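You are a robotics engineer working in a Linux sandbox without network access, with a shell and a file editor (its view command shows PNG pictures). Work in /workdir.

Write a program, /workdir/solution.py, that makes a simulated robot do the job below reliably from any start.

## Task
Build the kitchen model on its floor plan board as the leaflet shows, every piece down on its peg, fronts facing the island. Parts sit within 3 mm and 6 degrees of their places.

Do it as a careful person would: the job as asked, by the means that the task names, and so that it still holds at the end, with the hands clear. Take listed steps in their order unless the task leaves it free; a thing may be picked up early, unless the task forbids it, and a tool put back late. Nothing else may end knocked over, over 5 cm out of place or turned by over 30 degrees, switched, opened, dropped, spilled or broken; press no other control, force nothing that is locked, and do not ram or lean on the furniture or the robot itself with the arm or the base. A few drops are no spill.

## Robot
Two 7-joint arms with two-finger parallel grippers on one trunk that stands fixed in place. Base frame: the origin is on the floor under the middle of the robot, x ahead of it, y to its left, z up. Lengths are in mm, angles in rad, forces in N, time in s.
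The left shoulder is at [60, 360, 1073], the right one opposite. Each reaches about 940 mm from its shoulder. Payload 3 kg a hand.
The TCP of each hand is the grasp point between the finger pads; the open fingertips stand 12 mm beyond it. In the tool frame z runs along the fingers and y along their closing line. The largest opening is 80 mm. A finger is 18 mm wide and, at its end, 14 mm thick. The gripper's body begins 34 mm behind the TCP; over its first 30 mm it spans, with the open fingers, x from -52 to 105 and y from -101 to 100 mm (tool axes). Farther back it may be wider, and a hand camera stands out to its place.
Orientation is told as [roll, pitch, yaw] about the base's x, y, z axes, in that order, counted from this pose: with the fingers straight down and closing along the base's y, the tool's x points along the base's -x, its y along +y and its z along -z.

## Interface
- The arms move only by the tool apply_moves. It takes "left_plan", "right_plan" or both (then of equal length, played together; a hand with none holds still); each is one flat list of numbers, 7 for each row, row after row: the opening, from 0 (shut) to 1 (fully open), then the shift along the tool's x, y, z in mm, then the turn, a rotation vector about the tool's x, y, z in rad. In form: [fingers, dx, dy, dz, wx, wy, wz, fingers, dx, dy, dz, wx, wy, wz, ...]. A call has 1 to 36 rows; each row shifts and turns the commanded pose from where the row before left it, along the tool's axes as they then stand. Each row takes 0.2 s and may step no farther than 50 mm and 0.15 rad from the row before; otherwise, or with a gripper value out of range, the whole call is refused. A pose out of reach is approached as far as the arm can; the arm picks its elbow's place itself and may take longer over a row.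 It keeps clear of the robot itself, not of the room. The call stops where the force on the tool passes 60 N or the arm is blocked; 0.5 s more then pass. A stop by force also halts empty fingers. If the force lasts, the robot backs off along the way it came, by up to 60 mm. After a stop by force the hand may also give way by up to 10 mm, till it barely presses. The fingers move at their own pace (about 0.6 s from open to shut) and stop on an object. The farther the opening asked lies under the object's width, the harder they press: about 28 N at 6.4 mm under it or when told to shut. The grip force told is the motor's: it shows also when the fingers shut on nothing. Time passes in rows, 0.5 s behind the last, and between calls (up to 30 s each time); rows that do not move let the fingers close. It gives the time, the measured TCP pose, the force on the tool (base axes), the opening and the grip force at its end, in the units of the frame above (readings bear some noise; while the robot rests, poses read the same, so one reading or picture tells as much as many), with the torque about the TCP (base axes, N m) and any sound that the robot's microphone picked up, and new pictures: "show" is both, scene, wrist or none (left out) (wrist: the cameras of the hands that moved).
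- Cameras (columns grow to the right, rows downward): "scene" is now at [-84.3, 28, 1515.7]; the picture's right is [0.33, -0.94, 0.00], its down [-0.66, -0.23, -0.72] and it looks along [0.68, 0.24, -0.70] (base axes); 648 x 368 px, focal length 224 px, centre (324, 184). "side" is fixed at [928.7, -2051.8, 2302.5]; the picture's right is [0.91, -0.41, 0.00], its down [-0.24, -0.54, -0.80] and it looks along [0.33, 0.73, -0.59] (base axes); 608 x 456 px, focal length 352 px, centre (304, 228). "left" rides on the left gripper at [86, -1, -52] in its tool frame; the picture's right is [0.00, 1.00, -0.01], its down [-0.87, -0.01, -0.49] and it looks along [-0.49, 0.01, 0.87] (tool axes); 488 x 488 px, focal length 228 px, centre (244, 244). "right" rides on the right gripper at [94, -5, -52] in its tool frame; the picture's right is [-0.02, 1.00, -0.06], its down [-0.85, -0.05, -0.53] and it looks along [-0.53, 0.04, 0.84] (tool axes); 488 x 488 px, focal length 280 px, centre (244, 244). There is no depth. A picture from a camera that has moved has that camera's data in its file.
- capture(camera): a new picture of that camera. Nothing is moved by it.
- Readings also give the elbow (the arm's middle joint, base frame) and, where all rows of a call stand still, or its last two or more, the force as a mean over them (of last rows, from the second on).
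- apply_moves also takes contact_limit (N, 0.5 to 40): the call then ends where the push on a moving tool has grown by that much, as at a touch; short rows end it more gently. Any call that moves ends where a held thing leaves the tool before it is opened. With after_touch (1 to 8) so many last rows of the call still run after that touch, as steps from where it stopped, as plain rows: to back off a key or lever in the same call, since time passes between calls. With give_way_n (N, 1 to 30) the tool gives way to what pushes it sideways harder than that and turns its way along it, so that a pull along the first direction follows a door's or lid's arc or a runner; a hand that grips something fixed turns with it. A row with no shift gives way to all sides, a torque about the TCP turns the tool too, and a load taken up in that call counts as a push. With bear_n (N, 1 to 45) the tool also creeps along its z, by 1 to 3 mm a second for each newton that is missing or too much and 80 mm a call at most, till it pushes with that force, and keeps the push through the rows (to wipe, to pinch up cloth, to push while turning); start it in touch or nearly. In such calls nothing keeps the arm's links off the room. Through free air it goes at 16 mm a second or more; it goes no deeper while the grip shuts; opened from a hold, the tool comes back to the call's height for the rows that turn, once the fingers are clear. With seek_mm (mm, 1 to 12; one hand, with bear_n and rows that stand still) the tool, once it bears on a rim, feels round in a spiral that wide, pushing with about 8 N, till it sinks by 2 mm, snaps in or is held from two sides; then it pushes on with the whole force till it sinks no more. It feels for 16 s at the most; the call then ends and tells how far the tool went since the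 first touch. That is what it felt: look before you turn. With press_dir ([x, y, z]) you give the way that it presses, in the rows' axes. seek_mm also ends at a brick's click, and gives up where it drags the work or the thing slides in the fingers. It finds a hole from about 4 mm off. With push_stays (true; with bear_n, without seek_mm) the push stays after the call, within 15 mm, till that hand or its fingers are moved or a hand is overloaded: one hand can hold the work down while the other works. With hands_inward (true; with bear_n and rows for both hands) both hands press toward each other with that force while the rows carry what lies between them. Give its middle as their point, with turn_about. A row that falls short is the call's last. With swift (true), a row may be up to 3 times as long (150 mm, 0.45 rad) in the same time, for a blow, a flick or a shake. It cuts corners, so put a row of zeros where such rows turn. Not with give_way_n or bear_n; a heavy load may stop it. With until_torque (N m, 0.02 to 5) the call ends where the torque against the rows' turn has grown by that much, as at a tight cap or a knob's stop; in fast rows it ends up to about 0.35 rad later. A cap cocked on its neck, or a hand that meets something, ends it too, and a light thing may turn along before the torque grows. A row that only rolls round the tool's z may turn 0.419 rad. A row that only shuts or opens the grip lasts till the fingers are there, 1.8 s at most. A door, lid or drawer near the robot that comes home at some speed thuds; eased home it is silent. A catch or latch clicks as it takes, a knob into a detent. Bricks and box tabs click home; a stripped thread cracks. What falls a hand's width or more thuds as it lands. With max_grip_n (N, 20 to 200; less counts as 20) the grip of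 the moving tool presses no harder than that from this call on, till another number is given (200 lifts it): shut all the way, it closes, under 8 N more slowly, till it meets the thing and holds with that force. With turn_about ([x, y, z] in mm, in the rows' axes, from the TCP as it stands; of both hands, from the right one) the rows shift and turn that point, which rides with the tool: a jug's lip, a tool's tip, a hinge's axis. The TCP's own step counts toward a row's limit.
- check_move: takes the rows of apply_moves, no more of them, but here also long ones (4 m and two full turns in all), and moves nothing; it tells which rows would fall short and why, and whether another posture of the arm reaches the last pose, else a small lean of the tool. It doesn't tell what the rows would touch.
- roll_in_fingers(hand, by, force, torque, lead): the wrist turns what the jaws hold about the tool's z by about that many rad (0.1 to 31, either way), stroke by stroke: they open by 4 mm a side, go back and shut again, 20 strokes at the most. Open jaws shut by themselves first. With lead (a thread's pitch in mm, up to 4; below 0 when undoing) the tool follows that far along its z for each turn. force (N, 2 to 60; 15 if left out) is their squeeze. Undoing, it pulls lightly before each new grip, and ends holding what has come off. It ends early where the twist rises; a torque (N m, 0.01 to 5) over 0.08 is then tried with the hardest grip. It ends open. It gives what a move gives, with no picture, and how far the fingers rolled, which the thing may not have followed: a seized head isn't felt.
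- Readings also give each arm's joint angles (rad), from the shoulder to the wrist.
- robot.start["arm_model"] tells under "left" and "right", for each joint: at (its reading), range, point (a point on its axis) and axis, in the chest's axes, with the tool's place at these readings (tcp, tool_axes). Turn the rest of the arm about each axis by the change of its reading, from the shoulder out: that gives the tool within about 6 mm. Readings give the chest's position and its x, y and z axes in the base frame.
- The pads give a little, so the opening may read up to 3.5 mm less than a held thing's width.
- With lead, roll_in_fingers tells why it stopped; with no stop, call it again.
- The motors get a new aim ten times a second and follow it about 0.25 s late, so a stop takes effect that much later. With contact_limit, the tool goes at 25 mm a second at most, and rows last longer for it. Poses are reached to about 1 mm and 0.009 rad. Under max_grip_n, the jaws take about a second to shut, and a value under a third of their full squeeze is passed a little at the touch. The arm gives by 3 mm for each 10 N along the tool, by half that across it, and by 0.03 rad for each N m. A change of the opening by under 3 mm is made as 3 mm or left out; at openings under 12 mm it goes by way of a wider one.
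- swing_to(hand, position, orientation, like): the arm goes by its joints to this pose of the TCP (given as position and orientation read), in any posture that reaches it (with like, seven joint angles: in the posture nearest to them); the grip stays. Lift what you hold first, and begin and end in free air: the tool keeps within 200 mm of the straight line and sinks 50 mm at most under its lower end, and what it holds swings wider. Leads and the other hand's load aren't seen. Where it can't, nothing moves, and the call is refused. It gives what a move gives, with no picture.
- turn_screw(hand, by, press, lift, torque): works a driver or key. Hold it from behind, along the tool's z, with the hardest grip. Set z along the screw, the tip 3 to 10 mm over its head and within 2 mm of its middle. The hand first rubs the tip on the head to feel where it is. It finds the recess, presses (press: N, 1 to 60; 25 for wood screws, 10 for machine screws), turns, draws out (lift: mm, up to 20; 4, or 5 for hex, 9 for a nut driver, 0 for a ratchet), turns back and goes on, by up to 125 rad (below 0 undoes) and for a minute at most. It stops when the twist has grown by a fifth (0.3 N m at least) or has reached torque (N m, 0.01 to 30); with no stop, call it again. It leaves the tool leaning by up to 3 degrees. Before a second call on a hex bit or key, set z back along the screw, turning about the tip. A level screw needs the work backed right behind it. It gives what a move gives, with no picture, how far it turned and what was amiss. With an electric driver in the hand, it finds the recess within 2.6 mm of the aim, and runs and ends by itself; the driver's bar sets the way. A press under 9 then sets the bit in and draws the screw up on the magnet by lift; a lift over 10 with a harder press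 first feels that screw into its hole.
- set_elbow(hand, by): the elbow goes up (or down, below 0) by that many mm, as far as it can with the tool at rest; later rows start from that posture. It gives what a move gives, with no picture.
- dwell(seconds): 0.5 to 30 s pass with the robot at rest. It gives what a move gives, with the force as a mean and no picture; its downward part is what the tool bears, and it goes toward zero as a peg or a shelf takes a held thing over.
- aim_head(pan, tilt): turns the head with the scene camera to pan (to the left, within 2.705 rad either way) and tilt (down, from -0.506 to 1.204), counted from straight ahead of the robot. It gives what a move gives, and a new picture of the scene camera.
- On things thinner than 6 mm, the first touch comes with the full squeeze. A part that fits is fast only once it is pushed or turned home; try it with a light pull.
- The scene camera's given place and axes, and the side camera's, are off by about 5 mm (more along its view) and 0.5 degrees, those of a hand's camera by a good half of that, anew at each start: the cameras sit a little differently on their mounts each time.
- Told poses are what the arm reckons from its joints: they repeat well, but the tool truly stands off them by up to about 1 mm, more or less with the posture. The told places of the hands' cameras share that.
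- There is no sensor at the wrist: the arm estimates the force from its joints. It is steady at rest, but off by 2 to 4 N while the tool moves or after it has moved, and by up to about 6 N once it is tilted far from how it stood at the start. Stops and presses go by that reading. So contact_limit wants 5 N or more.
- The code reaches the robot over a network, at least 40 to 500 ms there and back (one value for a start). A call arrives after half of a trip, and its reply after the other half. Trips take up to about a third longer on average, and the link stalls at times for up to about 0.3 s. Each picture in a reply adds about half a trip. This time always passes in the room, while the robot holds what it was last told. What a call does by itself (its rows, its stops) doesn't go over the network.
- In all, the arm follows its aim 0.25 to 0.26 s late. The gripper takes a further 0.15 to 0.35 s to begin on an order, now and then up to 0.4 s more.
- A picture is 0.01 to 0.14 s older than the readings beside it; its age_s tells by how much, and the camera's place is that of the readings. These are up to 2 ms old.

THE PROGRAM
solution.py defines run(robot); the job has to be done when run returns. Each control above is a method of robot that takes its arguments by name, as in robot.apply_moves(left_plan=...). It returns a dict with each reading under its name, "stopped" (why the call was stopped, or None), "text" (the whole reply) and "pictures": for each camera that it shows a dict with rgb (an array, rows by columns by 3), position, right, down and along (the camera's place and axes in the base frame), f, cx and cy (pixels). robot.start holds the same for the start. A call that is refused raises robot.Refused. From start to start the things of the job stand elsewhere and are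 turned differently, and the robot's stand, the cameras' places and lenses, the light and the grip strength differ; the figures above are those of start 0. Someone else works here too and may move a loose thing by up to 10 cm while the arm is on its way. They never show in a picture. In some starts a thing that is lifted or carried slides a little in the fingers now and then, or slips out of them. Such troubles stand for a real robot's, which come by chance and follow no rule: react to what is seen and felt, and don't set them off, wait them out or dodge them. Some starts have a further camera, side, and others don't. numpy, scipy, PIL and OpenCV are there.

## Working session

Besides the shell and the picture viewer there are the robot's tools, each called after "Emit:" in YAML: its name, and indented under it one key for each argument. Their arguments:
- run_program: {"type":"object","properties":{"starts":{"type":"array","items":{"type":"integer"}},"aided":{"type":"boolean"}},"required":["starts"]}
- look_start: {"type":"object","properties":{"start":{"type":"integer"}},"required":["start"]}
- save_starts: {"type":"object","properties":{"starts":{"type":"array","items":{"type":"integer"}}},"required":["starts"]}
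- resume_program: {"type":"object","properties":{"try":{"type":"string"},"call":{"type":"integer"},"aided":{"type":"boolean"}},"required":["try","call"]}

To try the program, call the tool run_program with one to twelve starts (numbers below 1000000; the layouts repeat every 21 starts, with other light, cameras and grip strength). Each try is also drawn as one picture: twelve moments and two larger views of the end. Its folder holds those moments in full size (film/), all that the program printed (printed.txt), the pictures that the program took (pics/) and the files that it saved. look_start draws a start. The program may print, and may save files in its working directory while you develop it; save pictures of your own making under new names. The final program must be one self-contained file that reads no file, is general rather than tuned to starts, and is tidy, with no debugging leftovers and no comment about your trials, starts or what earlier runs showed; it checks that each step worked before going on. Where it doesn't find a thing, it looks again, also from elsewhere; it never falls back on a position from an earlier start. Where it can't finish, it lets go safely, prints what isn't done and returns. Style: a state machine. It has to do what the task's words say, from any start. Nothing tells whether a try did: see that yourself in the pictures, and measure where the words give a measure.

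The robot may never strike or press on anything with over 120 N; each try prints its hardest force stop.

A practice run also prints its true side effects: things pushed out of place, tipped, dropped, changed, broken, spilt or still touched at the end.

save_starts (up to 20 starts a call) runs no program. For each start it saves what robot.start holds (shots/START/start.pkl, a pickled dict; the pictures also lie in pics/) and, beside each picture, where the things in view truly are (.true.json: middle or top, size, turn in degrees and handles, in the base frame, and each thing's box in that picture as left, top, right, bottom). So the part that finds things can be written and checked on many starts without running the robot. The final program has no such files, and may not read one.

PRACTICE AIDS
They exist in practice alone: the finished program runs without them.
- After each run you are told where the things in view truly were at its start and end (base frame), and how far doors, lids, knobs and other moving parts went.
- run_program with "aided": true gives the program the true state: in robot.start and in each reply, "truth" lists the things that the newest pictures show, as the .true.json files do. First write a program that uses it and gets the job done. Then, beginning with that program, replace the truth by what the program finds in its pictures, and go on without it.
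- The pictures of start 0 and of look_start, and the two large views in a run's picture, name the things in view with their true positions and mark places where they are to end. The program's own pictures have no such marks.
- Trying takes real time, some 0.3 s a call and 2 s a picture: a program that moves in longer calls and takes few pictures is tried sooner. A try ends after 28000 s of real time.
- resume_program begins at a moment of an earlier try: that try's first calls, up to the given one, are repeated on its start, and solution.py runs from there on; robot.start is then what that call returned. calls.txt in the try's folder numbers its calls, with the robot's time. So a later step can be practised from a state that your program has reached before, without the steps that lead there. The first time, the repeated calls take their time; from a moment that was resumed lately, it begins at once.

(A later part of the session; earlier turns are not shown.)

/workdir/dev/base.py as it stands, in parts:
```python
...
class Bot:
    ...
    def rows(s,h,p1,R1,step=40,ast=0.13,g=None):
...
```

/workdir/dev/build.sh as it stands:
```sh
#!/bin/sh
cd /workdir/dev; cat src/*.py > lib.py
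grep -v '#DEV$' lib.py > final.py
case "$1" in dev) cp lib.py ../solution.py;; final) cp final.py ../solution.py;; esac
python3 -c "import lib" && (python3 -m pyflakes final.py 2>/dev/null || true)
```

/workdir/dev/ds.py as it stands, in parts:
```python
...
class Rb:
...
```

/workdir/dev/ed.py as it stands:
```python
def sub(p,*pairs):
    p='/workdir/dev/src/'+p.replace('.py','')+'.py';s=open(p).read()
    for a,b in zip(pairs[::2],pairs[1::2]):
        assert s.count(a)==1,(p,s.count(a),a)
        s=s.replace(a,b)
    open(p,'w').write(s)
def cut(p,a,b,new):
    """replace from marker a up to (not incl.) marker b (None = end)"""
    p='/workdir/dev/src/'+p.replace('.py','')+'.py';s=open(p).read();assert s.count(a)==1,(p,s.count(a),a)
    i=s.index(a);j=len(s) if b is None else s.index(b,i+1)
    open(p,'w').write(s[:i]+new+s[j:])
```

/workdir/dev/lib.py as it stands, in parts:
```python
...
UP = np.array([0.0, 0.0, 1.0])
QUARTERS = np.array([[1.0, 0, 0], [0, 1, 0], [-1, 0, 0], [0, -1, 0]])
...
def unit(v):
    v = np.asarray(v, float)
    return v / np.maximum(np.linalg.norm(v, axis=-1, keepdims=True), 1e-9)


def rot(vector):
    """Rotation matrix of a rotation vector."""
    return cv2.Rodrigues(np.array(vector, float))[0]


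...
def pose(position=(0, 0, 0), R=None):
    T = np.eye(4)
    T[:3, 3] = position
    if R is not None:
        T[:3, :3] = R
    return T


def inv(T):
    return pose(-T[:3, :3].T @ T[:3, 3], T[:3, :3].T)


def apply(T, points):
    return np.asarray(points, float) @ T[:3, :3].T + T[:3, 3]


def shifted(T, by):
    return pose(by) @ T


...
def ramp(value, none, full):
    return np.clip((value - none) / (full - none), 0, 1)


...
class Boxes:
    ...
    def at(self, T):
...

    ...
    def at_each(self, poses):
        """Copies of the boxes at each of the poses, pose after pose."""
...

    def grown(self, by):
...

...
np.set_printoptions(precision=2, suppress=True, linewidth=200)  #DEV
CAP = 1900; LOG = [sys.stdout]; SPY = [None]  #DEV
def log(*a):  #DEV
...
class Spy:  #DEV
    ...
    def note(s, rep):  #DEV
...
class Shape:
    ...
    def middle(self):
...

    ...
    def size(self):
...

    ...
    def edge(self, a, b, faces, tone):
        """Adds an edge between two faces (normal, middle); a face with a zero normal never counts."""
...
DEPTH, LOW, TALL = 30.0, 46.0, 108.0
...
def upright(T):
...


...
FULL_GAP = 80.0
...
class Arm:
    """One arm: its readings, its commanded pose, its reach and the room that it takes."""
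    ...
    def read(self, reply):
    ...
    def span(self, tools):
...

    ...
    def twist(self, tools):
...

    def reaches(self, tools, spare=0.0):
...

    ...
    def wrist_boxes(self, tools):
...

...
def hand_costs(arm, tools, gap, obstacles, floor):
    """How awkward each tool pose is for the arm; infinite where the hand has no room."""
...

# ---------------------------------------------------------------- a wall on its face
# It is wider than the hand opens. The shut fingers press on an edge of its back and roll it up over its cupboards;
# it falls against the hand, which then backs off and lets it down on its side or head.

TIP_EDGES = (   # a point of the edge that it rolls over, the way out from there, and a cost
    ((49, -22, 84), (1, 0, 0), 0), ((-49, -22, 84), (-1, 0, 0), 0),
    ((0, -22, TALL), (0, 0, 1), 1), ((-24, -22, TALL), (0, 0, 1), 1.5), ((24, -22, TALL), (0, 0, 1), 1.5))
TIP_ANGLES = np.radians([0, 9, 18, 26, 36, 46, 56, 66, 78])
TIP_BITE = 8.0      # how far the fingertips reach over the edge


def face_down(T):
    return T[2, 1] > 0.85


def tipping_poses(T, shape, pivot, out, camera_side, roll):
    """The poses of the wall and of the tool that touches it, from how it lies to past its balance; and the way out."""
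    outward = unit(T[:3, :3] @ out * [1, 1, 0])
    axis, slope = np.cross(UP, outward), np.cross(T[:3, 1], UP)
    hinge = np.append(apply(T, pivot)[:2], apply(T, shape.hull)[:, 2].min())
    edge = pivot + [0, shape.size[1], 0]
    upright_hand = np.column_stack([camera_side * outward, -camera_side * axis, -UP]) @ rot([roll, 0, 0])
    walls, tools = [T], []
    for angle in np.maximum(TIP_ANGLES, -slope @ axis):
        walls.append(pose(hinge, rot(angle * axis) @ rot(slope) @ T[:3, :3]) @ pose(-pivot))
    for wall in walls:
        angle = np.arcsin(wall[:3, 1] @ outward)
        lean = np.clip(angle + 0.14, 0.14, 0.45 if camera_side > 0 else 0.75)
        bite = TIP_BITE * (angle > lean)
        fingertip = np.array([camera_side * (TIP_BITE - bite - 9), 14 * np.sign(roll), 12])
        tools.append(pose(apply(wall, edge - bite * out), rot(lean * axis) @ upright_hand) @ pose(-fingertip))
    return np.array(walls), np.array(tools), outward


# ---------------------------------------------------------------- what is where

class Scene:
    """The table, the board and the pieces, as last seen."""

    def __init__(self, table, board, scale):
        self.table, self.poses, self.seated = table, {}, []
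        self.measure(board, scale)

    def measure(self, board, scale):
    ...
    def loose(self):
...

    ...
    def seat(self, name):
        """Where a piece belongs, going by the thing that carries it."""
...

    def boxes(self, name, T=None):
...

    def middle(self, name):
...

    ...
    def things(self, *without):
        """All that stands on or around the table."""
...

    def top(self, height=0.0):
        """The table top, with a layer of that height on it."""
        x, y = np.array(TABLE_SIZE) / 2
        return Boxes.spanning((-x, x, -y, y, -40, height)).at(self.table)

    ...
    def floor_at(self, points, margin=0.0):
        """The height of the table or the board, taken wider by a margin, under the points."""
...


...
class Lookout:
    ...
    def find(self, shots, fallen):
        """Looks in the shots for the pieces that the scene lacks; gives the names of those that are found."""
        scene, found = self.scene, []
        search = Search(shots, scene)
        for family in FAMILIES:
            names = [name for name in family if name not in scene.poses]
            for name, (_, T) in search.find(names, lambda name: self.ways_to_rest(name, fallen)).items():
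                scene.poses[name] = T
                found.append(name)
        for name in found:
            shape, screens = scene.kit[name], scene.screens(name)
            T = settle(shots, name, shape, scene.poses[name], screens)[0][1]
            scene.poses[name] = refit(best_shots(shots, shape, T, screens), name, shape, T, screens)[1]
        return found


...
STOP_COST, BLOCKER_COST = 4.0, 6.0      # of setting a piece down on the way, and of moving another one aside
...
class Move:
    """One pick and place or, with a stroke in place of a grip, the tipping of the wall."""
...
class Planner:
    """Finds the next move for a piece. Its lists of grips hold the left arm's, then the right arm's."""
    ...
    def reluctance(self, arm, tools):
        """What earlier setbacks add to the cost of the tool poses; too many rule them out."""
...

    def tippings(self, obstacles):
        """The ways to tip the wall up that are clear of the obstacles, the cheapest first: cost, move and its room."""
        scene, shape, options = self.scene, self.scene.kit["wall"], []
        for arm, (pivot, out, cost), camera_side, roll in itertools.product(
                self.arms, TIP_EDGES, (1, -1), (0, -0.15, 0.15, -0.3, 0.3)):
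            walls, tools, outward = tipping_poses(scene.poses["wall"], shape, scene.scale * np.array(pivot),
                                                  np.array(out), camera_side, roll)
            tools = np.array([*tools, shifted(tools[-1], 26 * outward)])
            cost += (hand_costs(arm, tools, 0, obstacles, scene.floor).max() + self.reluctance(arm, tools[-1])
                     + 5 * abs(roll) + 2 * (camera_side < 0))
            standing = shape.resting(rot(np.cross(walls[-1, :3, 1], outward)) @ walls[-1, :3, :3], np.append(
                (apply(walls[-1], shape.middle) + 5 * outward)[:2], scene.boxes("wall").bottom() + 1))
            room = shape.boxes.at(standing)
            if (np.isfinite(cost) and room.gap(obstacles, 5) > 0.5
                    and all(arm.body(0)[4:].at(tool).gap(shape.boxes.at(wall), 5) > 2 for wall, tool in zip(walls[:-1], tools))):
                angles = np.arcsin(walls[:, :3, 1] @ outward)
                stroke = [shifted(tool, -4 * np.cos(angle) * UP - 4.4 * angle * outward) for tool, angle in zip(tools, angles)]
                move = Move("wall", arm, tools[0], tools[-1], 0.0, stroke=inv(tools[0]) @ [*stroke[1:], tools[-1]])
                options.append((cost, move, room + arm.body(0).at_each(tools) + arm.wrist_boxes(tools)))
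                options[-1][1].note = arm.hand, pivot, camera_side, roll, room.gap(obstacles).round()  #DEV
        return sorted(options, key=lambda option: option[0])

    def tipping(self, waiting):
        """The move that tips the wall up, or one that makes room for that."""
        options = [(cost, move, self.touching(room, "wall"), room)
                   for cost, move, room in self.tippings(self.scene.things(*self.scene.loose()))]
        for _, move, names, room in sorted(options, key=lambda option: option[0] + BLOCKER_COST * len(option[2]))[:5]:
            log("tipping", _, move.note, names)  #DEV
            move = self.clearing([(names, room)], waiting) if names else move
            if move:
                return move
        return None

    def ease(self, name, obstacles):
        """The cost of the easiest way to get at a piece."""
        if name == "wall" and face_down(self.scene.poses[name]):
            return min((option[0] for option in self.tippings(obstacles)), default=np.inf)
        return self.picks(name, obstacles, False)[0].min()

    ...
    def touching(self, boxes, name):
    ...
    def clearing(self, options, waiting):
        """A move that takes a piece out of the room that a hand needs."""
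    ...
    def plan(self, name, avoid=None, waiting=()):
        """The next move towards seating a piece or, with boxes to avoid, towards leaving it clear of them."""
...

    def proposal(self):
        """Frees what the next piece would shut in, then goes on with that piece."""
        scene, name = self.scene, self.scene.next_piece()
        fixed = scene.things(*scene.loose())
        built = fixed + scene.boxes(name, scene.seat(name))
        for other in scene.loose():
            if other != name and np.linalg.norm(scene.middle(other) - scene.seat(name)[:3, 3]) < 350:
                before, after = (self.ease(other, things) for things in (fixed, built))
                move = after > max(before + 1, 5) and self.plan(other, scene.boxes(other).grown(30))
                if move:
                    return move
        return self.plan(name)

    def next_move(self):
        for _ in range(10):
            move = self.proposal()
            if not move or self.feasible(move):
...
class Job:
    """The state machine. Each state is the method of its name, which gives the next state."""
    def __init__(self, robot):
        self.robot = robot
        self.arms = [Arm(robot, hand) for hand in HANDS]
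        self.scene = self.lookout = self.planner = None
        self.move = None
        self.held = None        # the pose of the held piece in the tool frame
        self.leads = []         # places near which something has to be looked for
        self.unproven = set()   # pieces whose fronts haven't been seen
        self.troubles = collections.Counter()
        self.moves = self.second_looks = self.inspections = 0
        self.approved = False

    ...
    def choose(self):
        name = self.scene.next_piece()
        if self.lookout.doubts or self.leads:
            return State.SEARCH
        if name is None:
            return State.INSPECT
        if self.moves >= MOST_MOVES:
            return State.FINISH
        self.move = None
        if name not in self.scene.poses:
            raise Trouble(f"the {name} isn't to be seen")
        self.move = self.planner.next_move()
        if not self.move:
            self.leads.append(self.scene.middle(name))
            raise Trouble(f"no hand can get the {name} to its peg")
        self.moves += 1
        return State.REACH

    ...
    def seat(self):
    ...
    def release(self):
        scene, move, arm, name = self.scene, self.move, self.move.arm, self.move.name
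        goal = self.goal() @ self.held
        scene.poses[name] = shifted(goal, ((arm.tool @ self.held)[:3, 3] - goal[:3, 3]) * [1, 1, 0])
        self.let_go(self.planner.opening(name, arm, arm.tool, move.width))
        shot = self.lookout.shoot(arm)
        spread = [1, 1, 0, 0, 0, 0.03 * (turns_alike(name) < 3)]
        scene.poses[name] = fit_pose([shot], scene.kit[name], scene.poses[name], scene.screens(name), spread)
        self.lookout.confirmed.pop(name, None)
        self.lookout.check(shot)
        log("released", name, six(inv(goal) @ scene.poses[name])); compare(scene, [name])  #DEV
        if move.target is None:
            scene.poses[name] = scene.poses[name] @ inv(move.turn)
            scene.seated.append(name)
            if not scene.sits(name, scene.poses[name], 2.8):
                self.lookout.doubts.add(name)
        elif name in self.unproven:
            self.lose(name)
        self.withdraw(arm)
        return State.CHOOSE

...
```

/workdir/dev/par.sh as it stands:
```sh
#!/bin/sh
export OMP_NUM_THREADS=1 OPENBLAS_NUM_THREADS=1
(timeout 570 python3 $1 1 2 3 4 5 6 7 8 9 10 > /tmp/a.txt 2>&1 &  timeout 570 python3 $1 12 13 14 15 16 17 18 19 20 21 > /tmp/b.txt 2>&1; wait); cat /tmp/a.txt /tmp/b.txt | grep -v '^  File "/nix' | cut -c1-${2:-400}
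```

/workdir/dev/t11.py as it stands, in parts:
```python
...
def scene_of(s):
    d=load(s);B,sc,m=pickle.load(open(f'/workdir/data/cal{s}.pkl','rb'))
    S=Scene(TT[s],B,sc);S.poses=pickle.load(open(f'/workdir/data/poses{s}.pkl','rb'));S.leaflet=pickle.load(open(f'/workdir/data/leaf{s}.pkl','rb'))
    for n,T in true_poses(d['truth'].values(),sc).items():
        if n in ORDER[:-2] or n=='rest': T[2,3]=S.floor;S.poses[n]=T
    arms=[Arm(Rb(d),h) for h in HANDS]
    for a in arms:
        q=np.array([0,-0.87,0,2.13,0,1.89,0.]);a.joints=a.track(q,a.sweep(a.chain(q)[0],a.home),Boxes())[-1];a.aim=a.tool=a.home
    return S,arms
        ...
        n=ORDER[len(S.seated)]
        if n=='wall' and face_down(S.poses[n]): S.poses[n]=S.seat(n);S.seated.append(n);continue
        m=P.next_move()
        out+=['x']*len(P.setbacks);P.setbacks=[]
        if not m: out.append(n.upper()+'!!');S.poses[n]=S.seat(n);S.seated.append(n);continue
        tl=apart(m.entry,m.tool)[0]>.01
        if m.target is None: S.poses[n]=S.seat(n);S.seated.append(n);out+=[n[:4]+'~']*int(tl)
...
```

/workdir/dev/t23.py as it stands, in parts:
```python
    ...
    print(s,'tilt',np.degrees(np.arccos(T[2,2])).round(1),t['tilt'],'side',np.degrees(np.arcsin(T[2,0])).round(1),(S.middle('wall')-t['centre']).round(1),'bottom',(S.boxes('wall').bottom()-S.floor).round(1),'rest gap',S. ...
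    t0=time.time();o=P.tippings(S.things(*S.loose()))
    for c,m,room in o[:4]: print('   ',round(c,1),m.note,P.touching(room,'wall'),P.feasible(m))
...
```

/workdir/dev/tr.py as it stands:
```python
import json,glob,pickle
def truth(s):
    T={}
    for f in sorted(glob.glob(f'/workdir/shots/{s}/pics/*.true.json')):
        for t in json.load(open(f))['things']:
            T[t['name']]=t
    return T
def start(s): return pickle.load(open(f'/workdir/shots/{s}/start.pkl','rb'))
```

View /tmp/lay.png

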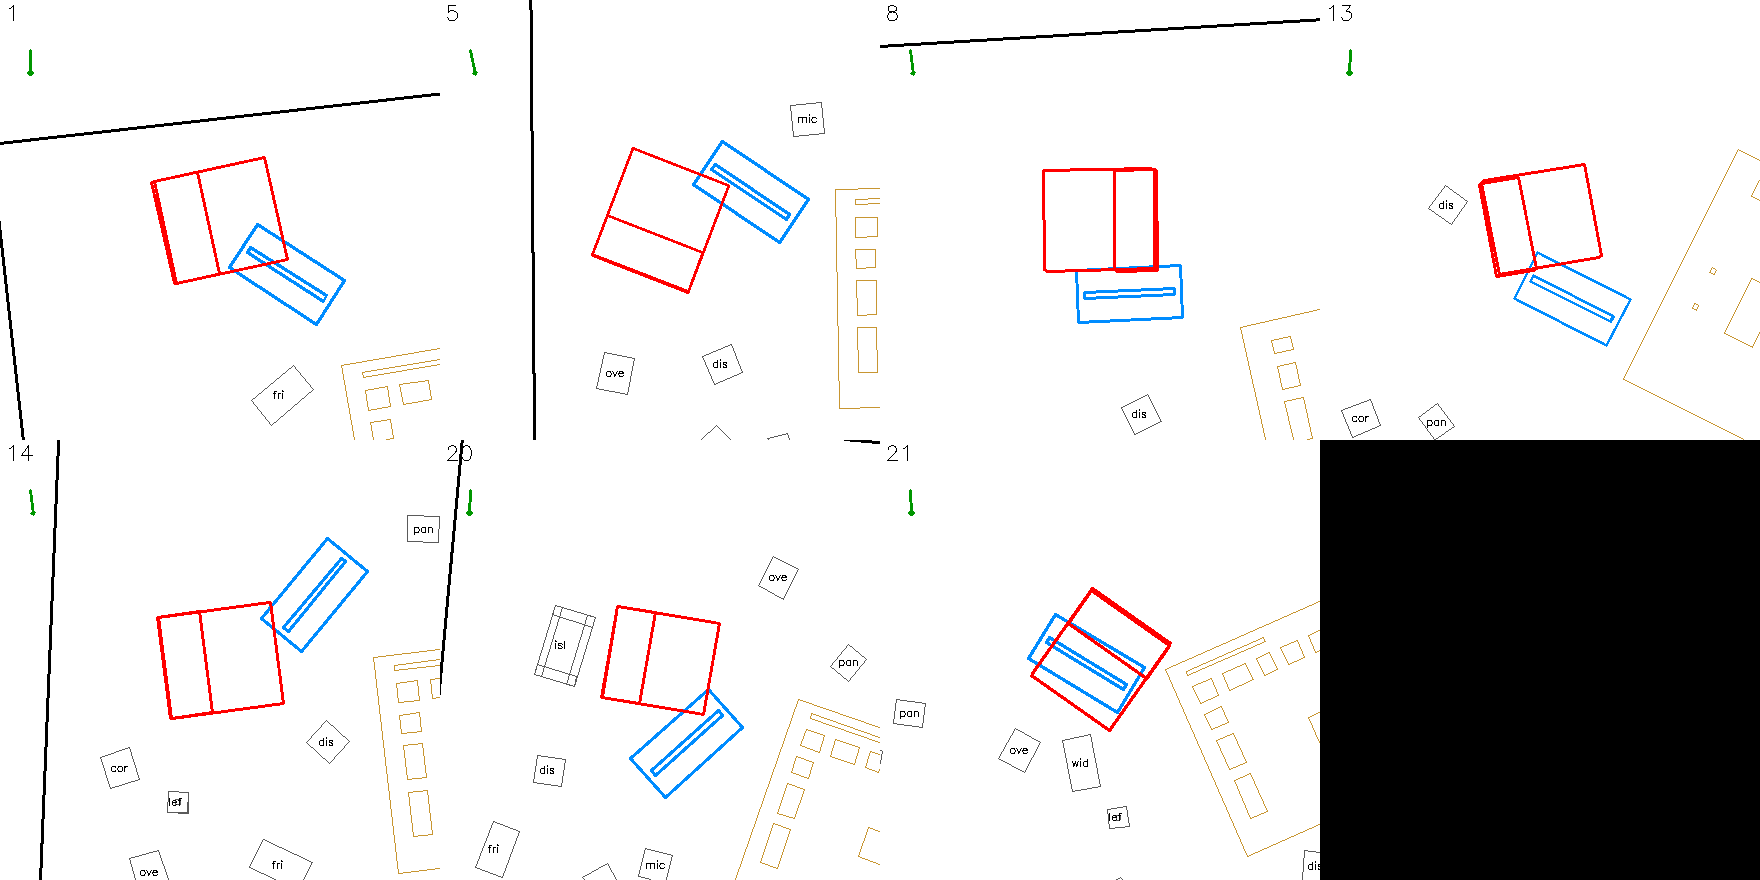

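```bash
cd /workdir/dev; cat > a.py <<'E'
from tr import *
for s in (1,5,8,13,14,0,10,18):
  for k in (s,s+21):
    try: T=truth(k)
    except Exception as e: print(k,e);continue
    T=T if isinstance(T,dict) else {t['name']:t for t in T}
    print(k,[(n[:8],T[n]['centre'],T[n]['yaw'],T[n]['tilt']) for n in ('cupboard wall block','peg rest','floor plan board') if n in T])
E
python3 a.py
```

```text
1 [('cupboard', [856.0, 388.0, 773.0], -168.0, 98), ('floor pl', [625.0, 108.0, 764.0], -81.0, 0)]
22 [('cupboard', [856.0, 388.0, 773.0], -168.0, 98), ('floor pl', [625.0, 108.0, 764.0], -81.0, 0)]
5 [('cupboard', [846.0, 544.0, 747.0], -111.0, 86), ('floor pl', [770.0, 227.0, 747.0], -89.0, 0)]
26 [('cupboard', [847.0, 544.0, 747.0], -111.0, 86), ('floor pl', [770.0, 227.0, 747.0], -89.0, 0)]
8 [('cupboard', [906.0, 468.0, 757.0], 0.0, 78), ('floor pl', [687.0, 196.0, 754.0], 12.0, 0)]
29 [('cupboard', [908.0, 471.0, 752.0], 3.0, 78), ('floor pl', [687.0, 196.0, 754.0], 12.0, 0)]
13 [('cupboard', [639.0, 338.0, 762.0], -169.0, 78), ('floor pl', [549.0, 107.0, 759.0], 153.0, 0)]
34 [('cupboard', [637.0, 336.0, 763.0], -169.0, 78), ('floor pl', [549.0, 107.0, 759.0], 153.0, 0)]
14 [('cupboard', [814.0, 452.0, 745.0], -172.0, 87), ('floor pl', [725.0, 147.0, 745.0], -84.0, 0)]
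35 [('cupboard', [814.0, 454.0, 745.0], -172.0, 86), ('floor pl', [725.0, 147.0, 745.0], -84.0, 0)]
0 [('cupboard', [780.0, 425.0, 799.0], 51.0, 0), ('floor pl', [744.0, 172.0, 750.0], -66.0, 0)]
21 [('cupboard', [794.0, 398.0, 764.0], 55.0, 98), ('floor pl', [744.0, 172.0, 750.0], -66.0, 0)]
10 [('cupboard', [399.0, 529.0, 796.0], 147.0, 0), ('floor pl', [583.0, 103.0, 759.0], -84.0, 0)]
31 [('cupboard', [399.0, 529.0, 796.0], 147.0, 0), ('floor pl', [583.0, 103.0, 759.0], -84.0, 0)]
18 [('cupboard', [421.0, 519.0, 801.0], -6.0, 0), ('floor pl', [614.0, 122.0, 762.0], -66.0, 0)]
39 [('cupboard', [421.0, 519.0, 801.0], -6.0, 0), ('floor pl', [614.0, 122.0, 762.0], -66.0, 0)]
```

```bash
cd /workdir/dev; cat > a.py <<'E'
from ed import *
cut('50_grips','# ---------------------------------------------------------------- a wall on its face',None,'''# ---------------------------------------------------------------- a wall on its face
# It is wider than the hand opens. A fingertip presses on an edge of its back and rolls it up over its cupboards;
# it falls against the hand, which then backs off and lets it down on its side or head.

TIP_EDGES = (   # a point of the edge that it rolls over, the way out from there, and a cost
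    *(((49 * side, -22, 86), (side, 0, 0), 0) for side in (-1, 1)),
    *(((x, -22, TALL), (0, 0, 1), 1 + (x / 30) ** 2) for x in (0, -26, 26, -40, 40)))
TIP_HANDS = ((FULL_GAP, 0.2), (FULL_GAP, 0.1), (50.0, 0.1), (0.0, 0.45))    # opening, and lean away from the wall
TIP_ANGLES = np.radians([0, 9, 18, 26, 36, 46, 56, 66, 78, 90])
TIP_BITE = 6.5      # how far the fingertip reaches over the edge


def face_down(T):
    return T[2, 1] > 0.85


class Tumble:
    """The poses of the wall from how it lies to how it stands, once it has rolled over an edge."""

    def __init__(self, shape, T, pivot, out, floor):
        self.shape, self.edge, self.out = shape, pivot + [0, shape.size[1], 0], out
        self.outward = unit(T[:3, :3] @ out * [1, 1, 0])
        self.axis, slope = np.cross(UP, self.outward), np.cross(T[:3, 1], UP)
        self.angles = np.append(-slope @ self.axis, np.maximum(TIP_ANGLES, -slope @ self.axis))
        hinge = np.append(apply(T, pivot)[:2], floor)
        self.poses = [T] + [pose(hinge, rot(angle * self.axis) @ rot(slope) @ T[:3, :3]) @ pose(-pivot)
                            for angle in self.angles[1:]]
        self.room = shape.boxes.at(self.poses[-1])

    def tools(self, body, gap, most_lean, finger, facing, roll):
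        """The poses in which one finger of a hand touches the wall, then where it has backed off; None if it jams."""
        level = np.column_stack([facing * self.outward, -facing * self.axis, -UP]) @ rot([finger * roll, 0, 0])
        tools = []
        for T, angle in zip(self.poses[:-1], self.angles):
            lean = min(max(angle, 0) + 0.14, most_lean)
            bite = TIP_BITE * (angle > lean)
            fingertip = np.array([facing * (TIP_BITE - bite - 9), finger * (gap / 2 + 7 + 7 * (roll > 0)), 12])
            tools.append(pose(apply(T, self.edge - bite * self.out), rot(lean * self.axis) @ level) @ pose(-fingertip))
        if body[4:].at(tools[-1]).gap(self.shape.boxes.at(self.poses[-2])) < -1.5:
            return None
        retreats = (shifted(tools[-1], way * self.outward) for way in itertools.count(8, 2))
        return np.array([*tools, next(tool for tool in retreats if body.at(tool).gap(self.room) > 1)])

    def pressed(self, tools):
        """The stroke that keeps the finger bearing on the wall."""
        return [shifted(tool, -4 * np.cos(angle) * UP - 4.4 * angle * self.outward)
                for tool, angle in zip(tools[1:-1], self.angles[1:])] + [tools[-1]]
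''')
cut('65_plan','    def tippings(','    def tipping(','''    def tippings(self, obstacles):
        """The ways to tip the wall up that are clear of the obstacles: cost, move and the room that it needs."""
        scene, options = self.scene, []
        for pivot, out, edge_cost in TIP_EDGES:
            pivot = scene.scale * np.array(pivot)
            tumble = Tumble(scene.kit["wall"], scene.poses["wall"], pivot, np.array(out),
                            scene.floor_at(apply(scene.poses["wall"], pivot)))
            uneven, barred = (tumble.room.at(pose(rise * UP)).gap(obstacles) < 0 for rise in (1, 10))
            for arm, (gap, lean), finger, facing, roll in () if barred else itertools.product(
                    self.arms, TIP_HANDS, (-1, 1), (-1, 1), (0, 0.15, 0.3)):
                body = arm.body(gap)
                tools = tumble.tools(body, gap, lean, finger, facing, roll)
                if tools is not None and arm.reaches(tools).all():
                    cost = (hand_costs(arm, tools, gap, obstacles, scene.floor).max() + self.reluctance(arm, tools[-1])
                            + edge_cost + 4 * uneven + 5 * roll + 3 * abs(lean - 0.2))
                    move = Move("wall", arm, tools[0], tools[-1], gap, stroke=inv(tools[0]) @ tumble.pressed(tools))
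                    move.note = arm.hand, pivot.round(), gap, lean, finger, facing, roll, bool(uneven), round(arm.span(tools).max())  #DEV
                    options.append((cost, move, tumble.room + body.at_each(tools) + arm.wrist_boxes(tools)))
        return [option for option in options if np.isfinite(option[0])]

''')
E
python3 a.py; sh build.sh; sed -i 's/o=P.tippings(S.things(\*S.loose()))/o=sorted(P.tippings(S.things(*S.loose())),key=lambda x:x[0])/' t23.py; python3 t23.py | sed 's/np.float64//g'
```

```text
1 tilt 98.0 98 side -0.7 [-0.1  0.1 -1.1] bottom -1.5 rest gap -2.9
    3.0 ('left', array([ 28., -23., 115.]), 80.0, 0.1, -1, -1, 0, False, 629) () True
    3.0 ('left', array([ 28., -23., 115.]), 80.0, 0.2, -1, -1, 0, False, 629) () True
    3.9 ('left', array([ 28., -23., 115.]), 80.0, 0.1, -1, -1, 0.15, False, 653) () True
    3.9 ('left', array([ 42., -23., 115.]), 80.0, 0.2, -1, -1, 0, False, 614) () True
   n 10 0.4
5 tilt 86.1 86 side 0.1 [-0.1  0.2 -0.6] bottom -0.3 rest gap 1.0
    2.2 ('left', array([ 27., -23., 113.]), 80.0, 0.2, 1, 1, 0, False, 614) ('dishwasher', 'oven') True
    2.3 ('left', array([ 27., -23., 113.]), 80.0, 0.1, 1, 1, 0, False, 620) ('dishwasher', 'oven') True
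    3.0 ('left', array([ 27., -23., 113.]), 80.0, 0.2, 1, 1, 0.15, False, 625) ('dishwasher', 'oven', 'pantry') True
    3.2 ('left', array([ 27., -23., 113.]), 80.0, 0.1, 1, 1, 0.15, False, 632) ('dishwasher', 'oven', 'pantry') True
   n 12 0.4
8 tilt 78.6 78 side -5.2 [ 0.1  0.9 -0.7] bottom -0.3 rest gap 0.0
    6.3 ('left', array([-26., -22., 110.]), 80.0, 0.2, 1, -1, 0, True, 696) () True
    6.4 ('left', array([-26., -22., 110.]), 80.0, 0.1, 1, -1, 0, True, 695) () True
    7.0 ('left', array([-26., -22., 110.]), 80.0, 0.2, -1, 1, 0, True, 696) () True
    7.0 ('left', array([-26., -22., 110.]), 80.0, 0.1, -1, 1, 0, True, 695) () True
   n 15 0.4
13 tilt 78.8 78 side 7.6 [-1.4 -0.2 -0.7] bottom -1.1 rest gap 1.6
    0.5 ('left', array([-47., -21.,  82.]), 80.0, 0.2, -1, -1, 0, False, 619) () True
    0.5 ('left', array([-47., -21.,  82.]), 80.0, 0.2, 1, -1, 0, False, 632) () True
    0.6 ('left', array([-47., -21.,  82.]), 80.0, 0.1, -1, -1, 0, False, 605) () True
    0.6 ('left', array([-47., -21.,  82.]), 50.0, 0.1, -1, -1, 0, False, 606) ('dishwasher',) True
   n 71 0.5
14 tilt 87.4 87 side 0.1 [-0.4 -0.5 -0.4] bottom -0.3 rest gap 2.5
    1.7 ('left', array([ 51., -23.,  89.]), 0.0, 0.45, -1, 1, 0, False, 599) ('corner', 'fridge', 'oven', 'left stool') True
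    1.7 ('left', array([ 51., -23.,  89.]), 0.0, 0.45, 1, 1, 0, False, 598) ('corner', 'fridge', 'oven', 'left stool') True
    1.9 ('left', array([ 51., -23.,  89.]), 80.0, 0.2, -1, -1, 0.15, False, 596) ('dishwasher',) True
    2.3 ('left', array([ 51., -23.,  89.]), 0.0, 0.45, -1, -1, 0, False, 598) ('corner', 'fridge', 'oven', 'left stool') True
   n 14 0.7
20 tilt 87.6 87 side 0.0 [-0.6  0.1 -0.1] bottom -0.8 rest gap 1.4
    0.5 ('left', array([-46., -21.,  81.]), 80.0, 0.2, 1, -1, 0, False, 690) ('oven',) True
    0.5 ('left', array([-46., -21.,  81.]), 80.0, 0.1, -1, -1, 0, False, 691) () True
    0.5 ('left', array([-46., -21.,  81.]), 50.0, 0.1, -1, -1, 0, False, 688) () True
    0.6 ('left', array([-46., -21.,  81.]), 50.0, 0.1, 1, -1, 0, False, 677) ('oven',) True
   n 44 0.5
21 tilt 98.1 98 side -0.6 [-0.   0.1  0.4] bottom 5.1 rest gap 0.3
   n 0 0.3
```

```bash
cd /workdir/dev; cat > a.py <<'E'
from ed import *
sub('50_grips','''        if body[4:].at(tools[-1]).gap(self.shape.boxes.at(self.poses[-2])) < -1.5:
            return None
''','''        swept = self.shape.boxes.at_each(np.array([inv(tool) @ T for tool, T in zip(tools, self.poses)]))
        if body[4:6].gap(swept, 5) < -1.5 or body[6:].gap(swept, 5) < 3:
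            return None
''')
E
python3 a.py; sh build.sh; cat > a.py <<'E'
from t11 import *
S,arms=scene_of(21);P=Planner(S,arms);arm=arms[0];rows=[];ob=S.things(*S.loose())
print(S.scale)
for pivot,out,_ in TIP_EDGES:
    tb=Tumble(S.kit['wall'],S.poses['wall'],S.scale*np.array(pivot),np.array(out),S.floor)
    print(pivot,[(n,[tb.room.at(pose(r*UP)).gap(S.boxes(n)).round(1) for r in (1,10)]) for n in ('rest','board')])
    for (gap,lean),f,fa,roll in itertools.product(TIP_HANDS+((80,.03),(60,.05),(66,.1)),(-1,1),(-1,1),(0,.08,.15,.3)):
        b=arm.body(gap);t=tb.tools(b,gap,lean,f,fa,roll)
        if t is None: continue
        h=b.at_each(t);m=(h.gap(ob,14),714-arm.span(t).max(),(2.72-arm.twist(t).max())*50)
        rows.append((min(m),*pivot[::2],gap,lean,f,fa,roll,*m))
print(np.array(sorted(rows)[::-1][:16]).round(2))
E
python3 a.py| sed 's/np.float64//g'
```

```text
0.9716724338125746
(-49, -22, 86) [('rest', [(6.9), (6.9)]), ('board', [(-10.7), (-1.7)])]
(49, -22, 86) [('rest', [(-2.4), (1.5)]), ('board', [(60.0), (60.0)])]
(0, -22, 108.0) [('rest', [(30.5), (30.5)]), ('board', [(19.2), (19.2)])]
(-26, -22, 108.0) [('rest', [(30.5), (30.5)]), ('board', [(19.2), (19.2)])]
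(26, -22, 108.0) [('rest', [(30.5), (30.5)]), ('board', [(19.2), (19.2)])]
(-40, -22, 108.0) [('rest', [(30.5), (30.5)]), ('board', [(19.2), (19.2)])]
(40, -22, 108.0) [('rest', [(30.4), (30.4)]), ('board', [(19.2), (19.2)])]
[[ -4.   -40.   108.    80.     0.1    1.    -1.     0.08   1.18  -4.   121.34]
 [ -6.13 -49.    86.    80.     0.1    1.     1.     0.08  -6.13  44.28  42.18]
 [ -6.13 -49.    86.    80.     0.1   -1.    -1.     0.08  -6.13  44.28  69.67]
 [ -6.13 -49.    86.    66.     0.1   -1.    -1.     0.08  -6.13  50.11  69.43]
 [ -6.16 -49.    86.    80.     0.1    1.     1.     0.15  -6.16  56.47  42.85]
 [ -6.16 -49.    86.    80.     0.1   -1.    -1.     0.15  -6.16  56.47  68.96]
 [ -6.28 -49.    86.    80.     0.1    1.     1.     0.    -6.28  35.8   41.66]
 [ -6.28 -49.    86.    80.     0.1   -1.    -1.     0.    -6.28  35.8   70.21]
 [ -6.28 -49.    86.    66.     0.1   -1.    -1.     0.    -6.28  41.79  69.98]
 [ -6.3  -40.   108.    80.     0.1    1.    -1.     0.    -6.3    0.74 120.96]
 [ -6.51 -49.    86.    80.     0.2    1.    -1.     0.3   -6.51  70.97  70.66]
 [ -7.11 -49.    86.     0.     0.45   1.    -1.     0.08  -7.11  77.81  69.48]
 [ -7.14 -49.    86.     0.     0.45   1.    -1.     0.15  -7.14  65.14  70.28]
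 [ -7.34 -40.   108.    66.     0.1    1.    -1.     0.08  -5.36  -7.34 121.73]
 [ -7.53 -40.   108.    80.     0.1   -1.     1.     0.    -6.3    0.74  -7.53]
 [ -7.93 -40.   108.    80.     0.1   -1.     1.     0.08   1.18  -4.    -7.93]]
```

```bash
cd /workdir/dev; cat > a.py <<'E'
from ed import *
sub('50_grips','''        hinge = np.append(apply(T, pivot)[:2], floor)
        self.poses = [T] + [pose(hinge, rot(angle * self.axis) @ rot(slope) @ T[:3, :3]) @ pose(-pivot)
                            for angle in self.angles[1:]]
''','''        self.poses, hinge = [T], apply(T, pivot)
        for angle in self.angles[1:]:
            sunk = ramp(angle - self.angles[0], -0.03, 0.18) * (hinge[2] - floor)
            self.poses.append(pose(hinge - sunk * UP, rot(angle * self.axis) @ rot(slope) @ T[:3, :3]) @ pose(-pivot))
''','''TIP_BITE = 6.5      # how far the fingertip reaches over the edge
''','''TIP_BITE = 6.5      # how far the fingertip reaches over the edge
SHOVE = 28.0        # how far the wall is pushed along first, where there is no room for that
''','''        level = np.column_stack([facing * self.outward, -facing * self.axis, -UP]) @ rot([finger * roll, 0, 0])
''','''        level = fingers_down(facing * self.outward) @ rot([finger * roll, 0, 0])
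''','''class Tumble:''','''def fingers_down(heading):
    """The upright orientation of a hand whose camera stands out that way."""
    return np.column_stack([heading, np.cross(heading, UP), -UP])


class Tumble:''')
cut('65_plan','    def tippings(','    def ease(','''    def push(self, arm, tools, stroke, gap, obstacles, cost, room):
        """A push at the wall that passes these tool poses: its cost, the move and the room that it needs."""
        cost += hand_costs(arm, tools, gap, obstacles, self.scene.floor).max() + self.reluctance(arm, tools[-1])
        return (cost, Move("wall", arm, tools[0], tools[-1], gap, stroke=inv(tools[0]) @ stroke),
                room + arm.body(gap).at_each(tools) + arm.wrist_boxes(tools))

    def tippings(self, T, obstacles):
        """The pushes that tip the wall up from that pose, clear of the obstacles."""
        scene, options = self.scene, []
        for pivot, out, edge_cost in TIP_EDGES:
            pivot = scene.scale * np.array(pivot)
            tumble = Tumble(scene.kit["wall"], T, pivot, np.array(out), scene.floor_at(apply(T, pivot)))
            uneven, barred = (tumble.room.at(pose(rise * UP)).gap(obstacles) < 0 for rise in (1, 10))
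            for arm, (gap, lean), finger, facing, roll in () if barred else itertools.product(
                    self.arms, TIP_HANDS, (-1, 1), (-1, 1), (0, 0.12, 0.28)):
                tools = tumble.tools(arm.body(gap), gap, lean, finger, facing, roll)
                if tools is not None and arm.reaches(tools).all():
                    cost = edge_cost + 4 * uneven + 5 * roll + 6 * abs(lean - 0.2)
                    options.append(self.push(arm, tools, tumble.pressed(tools), gap, obstacles, cost, tumble.room))
                    options[-1][1].note = arm.hand, pivot.round(), gap, lean, finger, facing, roll, bool(uneven), round(arm.span(tools).max())  #DEV
        return [option for option in options if np.isfinite(option[0])]

    def shoves(self, T, obstacles):
        """The pushes that slide the wall to where it can be tipped up. Its rest may go along, but not far."""
        scene, shape, options = self.scene, self.scene.kit["wall"], []
        for out in QUARTERS[:, [0, 2, 1]]:
            way = -unit(T[:3, :3] @ out * [1, 1, 0])
            room = shape.boxes.at(shifted(T, SHOVE * way))
            later = [option[0] for option in self.tippings(shifted(T, SHOVE * way), obstacles)]
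            start = apply(T, shape.middle * [1, 0, 1] + out * shape.size / 2) - 14 * way + 8 * UP
            for arm, facing in itertools.product(self.arms, (-1, 1)) if later and scene.may_shove(room, SHOVE * way) else ():
                tools = np.array([pose(start + length * way, fingers_down(facing * way)) for length in (0, SHOVE + 5)])
                options.append(self.push(arm, tools, tools[1:], 40.0, obstacles, min(later), room))
                options[-1][1].note = "shove", out, facing  #DEV
        return [option for option in options if np.isfinite(option[0])]

    def tipping(self, waiting):
        """The next move towards tipping the wall up."""
        T, fixed = self.scene.poses["wall"], self.scene.things(*self.scene.loose())
        options = [(cost, move, self.touching(room, "wall"), room)
                   for cost, move, room in self.tippings(T, fixed) or self.shoves(T, fixed)]
        for _, move, names, room in sorted(options, key=lambda option: option[0] + BLOCKER_COST * len(option[2]))[:5]:
            log("tipping", _, move.note, names)  #DEV
            move = self.clearing([(names, room)], waiting) if names else move
            if move:
                return move
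        return None

''')
sub('65_plan','self.tippings(obstacles))','self.tippings(self.scene.poses[name], obstacles))')
sub('60_scene','''        self.table, self.poses, self.seated = table, {}, []
''','''        self.table, self.poses, self.seated = table, {}, []
        self.origins = {}       # where each thing was first found
''','''    def top(self, height=0.0):''','''    def may_shove(self, room, shift):
        """Whether a piece can be slid into that room without meeting the board or taking the rest far from its place."""
        if "rest" in self.poses and room.gap(self.boxes("rest")) < 5:
            if np.linalg.norm(self.middle("rest") + shift - self.origins["rest"]) > 36:
                return False
        return room.gap(self.things("rest", *self.loose())) > 2

    def top(self, height=0.0):''')
sub('62_lookout','''T, screens), name, shape, T, screens)[1]
''','''T, screens), name, shape, T, screens)[1]
            scene.origins.setdefault(name, scene.middle(name))
''')
E
python3 a.py; sh build.sh; python3 - <<'E'
s=open('/workdir/dev/t11.py').read()
s=s.replace("    arms=[Arm(Rb(d),h)","    S.origins={n:S.middle(n) for n in S.poses}\n    arms=[Arm(Rb(d),h)")
s=s.replace("        if n=='wall' and face_down(S.poses[n]): S.poses[n]=S.seat(n);S.seated.append(n);continue\n","")
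s=s.replace("        tl=apart","""        if m.stroke is not None:
            T=S.poses['wall']
            if m.note[0]=='shove': S.poses['wall']=shifted(T,SHOVE*unit((m.tool-m.entry)[:3,3]));out.append('SHOVE')
            else:
                p=m.note[1];o=np.array([0,0,1.]) if p[2]>100*S.scale else np.array([np.sign(p[0]),0,0]);S.poses['wall']=Tumble(S.kit['wall'],T,p,o,S.floor).poses[-1];out.append('TIP<'+n[:3])
            continue
        tl=apart""")
open('/workdir/dev/t11.py','w').write(s)
E
export OMP_NUM_THREADS=1; (python3 t11.py 1 5 8 13 & python3 t11.py 14 20 21; wait); grep -h "^move wall\|^tipping\|====" /tmp/t11_1.log /tmp/t11_14.log | sed 's/array//' | cut -c1-200
```

```text
14 23 19 oven<cor narr TIP<wal wall micr pant
1 24 30 corn dish oven<sin wide TIP<wal wall frid
20 20 19 TIP<wal wall frid
5 25 23 dish oven<wal TIP<wal wall wall micr slab<pan hob
21 22 16 sink WALL!! micr frid oven pant
8 21 12 draw TIP<wal wall x hob
13 22 22 pant<cor sink hob<wal TIP<wal wall x
===== 1
tipping 2.966 ('left', ([ 28., -23., 115.]), 80.0, 0.2, -1, -1, 0, False, 629) ()
move wall left tool [806.71 457.25 847.03] [ 0.49  0.11 -0.87] 16.964 33.964 grip [33.7   0.   16.97] to [536.79 -84.39 800.95] False 0.0
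move wall right tool [ 591.11 -163.62  835.38] [-0.35  0.61 -0.71] 31.807 48.807 grip [34.43 -7.42 95.78] to [708.64 200.27 761.72] True 0.0
===== 5
tipping 2.155 ('left', ([ 27., -23., 113.]), 80.0, 0.2, 1, 1, 0, False, 614) ('oven',)
tipping 2.155 ('left', ([ 27., -23., 113.]), 80.0, 0.2, 1, 1, 0, False, 614) ()
move wall left tool [769.97 571.35 840.03] [ 0.18  0.47 -0.87] 16.671 33.671 grip [1.75 0.   4.97] to [621.02 -38.89 783.05] False 0.0
move wall left tool [691.55  10.25 817.14] [-0.43 -0.25 -0.87] 31.257 48.257 grip [34.08 -7.29 85.64] to [672.42  -8.08 732.  ] False 0.0
move wall left tool [666.1   -4.44 827.19] [ 0.  0. -1.] 31.257 48.257 grip [ 0.   -7.29 95.19] to [865.03 304.36 744.5 ] True 0.0
===== 8
tipping 6.327 ('left', ([-26., -22., 110.]), 80.0, 0.2, 1, -1, 0, True, 696) ()
move wall left tool [906.   390.48 844.84] [ 0.49  0.01 -0.87] 16.247 33.247 grip [-1.75  0.    4.97] to [731.78 393.19 789.76] False 0.0
move wall left tool [696.01 469.35 822.54] [ 0.25 -0.43 -0.87] 30.463 47.463 grip [-32.79  -7.11  83.84] to [595.3  271.26 752.19] True 0.0
move wall left tool [696.01 469.35 822.54] [ 0.25 -0.43 -0.87] 30.463 47.463 grip [-32.79  -7.11  83.84] to [595.3  271.26 752.19] True 0.0
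===== 13
tipping 0.491 ('left', ([-47., -21.,  82.]), 80.0, 0.2, -1, -1, 0, False, 619) ()
move wall left tool [702.13 354.88 822.47] [ 0.   -0.01 -1.  ] 15.222 32.222 grip [30.12  0.   52.89] to [660.72 195.26 791.62] False 0.0
move wall left tool [703.84 283.27 793.37] [-0.43 -0.75 -0.5 ] 28.541 45.541 grip [ 1.75 -6.66 97.78] to [571.29  -1.87 756.42] True 0.0
move wall left tool [695.24 268.38 819.98] [-0.43 -0.75 -0.5 ] 28.541 45.541 grip [28.37 -6.66 80.59] to [571.29  -1.87 756.42] True 0.0
===== 14
tipping 2.8 ('left', ([ 51., -23.,  89.]), 80.0, 0.2, -1, -1, 0.28, False, 596) ()
move wall left tool [739.84 444.86 827.37] [-0.  0. -1.] 16.609 33.609 grip [-46.37   0.    58.44] to [684.92 326.9  780.87] False 0.0
move wall left tool [733.9  397.21 814.76] [-0.25 -0.43 -0.87] 31.142 48.142 grip [-33.9   -7.27  85.38] to [811.19 232.84 742.46] True 0.0
===== 20
tipping 0.837 ('left', ([-46., -21.,  81.]), 80.0, 0.1, -1, -1, 0, False, 691) ()
move wall left tool [765.75 343.95 825.84] [-0. -0. -1.] 15.131 32.131 grip [29.84  0.   52.53] to [852.73 341.55 796.34] False 0.0
move wall left tool [780.92 375.36 825.71] [ 0.43 -0.25 -0.87] 28.371 45.371 grip [29.37 -6.62 79.1 ] to [630.51 163.94 761.35] True 0.0
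===== 21
```

```bash
cd /workdir/dev; cat > a.py <<'E'
from t11 import *
S,arms=scene_of(21);P=Planner(S,arms);arm=arms[0];ob=S.things(*S.loose());T=S.poses['wall'];shape=S.kit['wall']
print([(round(o[0],1),o[1].note) for o in P.shoves(T,ob)])
for out in QUARTERS[:, [0, 2, 1]]:
    way = -unit(T[:3, :3] @ out * [1, 1, 0]);T2=shifted(T,SHOVE*way)
    print(out,S.may_shove(shape.boxes.at(T2),SHOVE*way),[(round(o[0],1),o[1].note) for o in P.tippings(T2,ob)][:3])
E
python3 a.py| sed 's/np.float64//g;s/array//g'
```

```text
[((5.0), ('shove', ([0., 0., 1.]), 1))]
[1. 0. 0.] False []
[0. 0. 1.] True [((4.3), ('left', ([-25., -21., 105.]), 80.0, 0.1, 1, -1, 0.12, False, 705)), ((5.6), ('left', ([-39., -21., 105.]), 80.0, 0.2, 1, -1, 0.12, False, 711)), ((5.1), ('left', ([-39., -21., 105.]), 80.0, 0.1, 1, -1, 0.12, False, 698))]
[-1.  0.  0.] True []
[ 0.  0. -1.] True []
```

```bash
cd /workdir/dev; cat > a.py <<'E'
from ed import *
sub('65_plan','''    def tipping(self, waiting):
        """The next move towards tipping the wall up."""
        T, fixed = self.scene.poses["wall"], self.scene.things(*self.scene.loose())
''','''    def pushes(self, obstacles):
        T = self.scene.poses["wall"]
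        return self.tippings(T, obstacles) or self.shoves(T, obstacles)

    def tipping(self, waiting):
        """The next move towards tipping the wall up."""
''','self.tippings(T, fixed) or self.shoves(T, fixed)]','self.pushes(self.scene.things(*self.scene.loose()))]',
'self.tippings(self.scene.poses[name], obstacles))','self.pushes(obstacles))')
sub('70_job','''        self.move = self.planner.next_move()
''','''        self.move = self.planner.next_move(name in self.unproven and name not in self.shifted)
''','''        self.troubles = collections''','''        self.shifted = set()    # pieces that have been set down elsewhere, so that they can be seen anew
        self.troubles = collections''','''        elif name in self.unproven:
''','''        elif name in self.unproven:
            self.shifted.add(name)
''')
sub('65_plan','''    def proposal(self):
        """Frees what the next piece would shut in, then goes on with that piece."""''','''    def proposal(self, via_table):
        """Frees what the next piece would shut in, then goes on with that piece, if wanted by way of a free place."""''',
'''        return self.plan(name)

    def next_move(self):
        for _ in range(10):
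            move = self.proposal()''','''        via_table &= upright(scene.poses[name])
        return via_table and self.plan(name, scene.boxes(name).grown(30)) or self.plan(name)

    def next_move(self, via_table=False):
        for _ in range(10):
            move = self.proposal(via_table)''')
E
python3 a.py; sh build.sh; sh par.sh t11.py 150
```

```text
1 24 30 corn dish oven<sin wide TIP<wal wall frid
2 22 10 micr<nar pant<nar draw left<wal hob
3 21 12 frid<cor narr sink oven
4 21 18 oven<nar draw~<nar frid<wid slab
5 25 22 dish oven<wal TIP<wal wall wall micr slab<pan hob
6 20 14 draw micr slab
7 19 8 narr x sink
8 21 13 draw TIP<wal wall x hob
9 22 15 narr dish bowl<wal frid oven
10 18 9 draw wall~
12 21 14 narr draw sink oven x
13 22 22 pant<cor sink hob<wal TIP<wal wall x
14 23 19 oven<cor narr TIP<wal wall micr pant
15 21 10 narr draw wide slab
16 20 9 narr draw dish
17 18 6 pant
18 22 10 micr<cor draw wall~ oven pant hob
19 23 12 corn oven<nar draw sink micr<wid wall~ pant
20 20 20 TIP<wal wall frid
21 26 24 wide<cor SHOVE TIP<cor sink wall micr frid oven pant
```

```bash
cd /workdir/dev; sed -i 's/CAP = 1900/CAP = 2700/' src/01_dev.py; sh build.sh dev; python3 -m pyflakes lib.py 2>&1 | head
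free -m; df -h /workdir | tail -1
```

```text
python3.13: No module named pyflakes
               total        used        free      shared  buff/cache   available
Mem:            3984         406        3448          13         358        3578
Swap:              0           0           0
/dev/vda        252G  4.4G   77G   6% /
```

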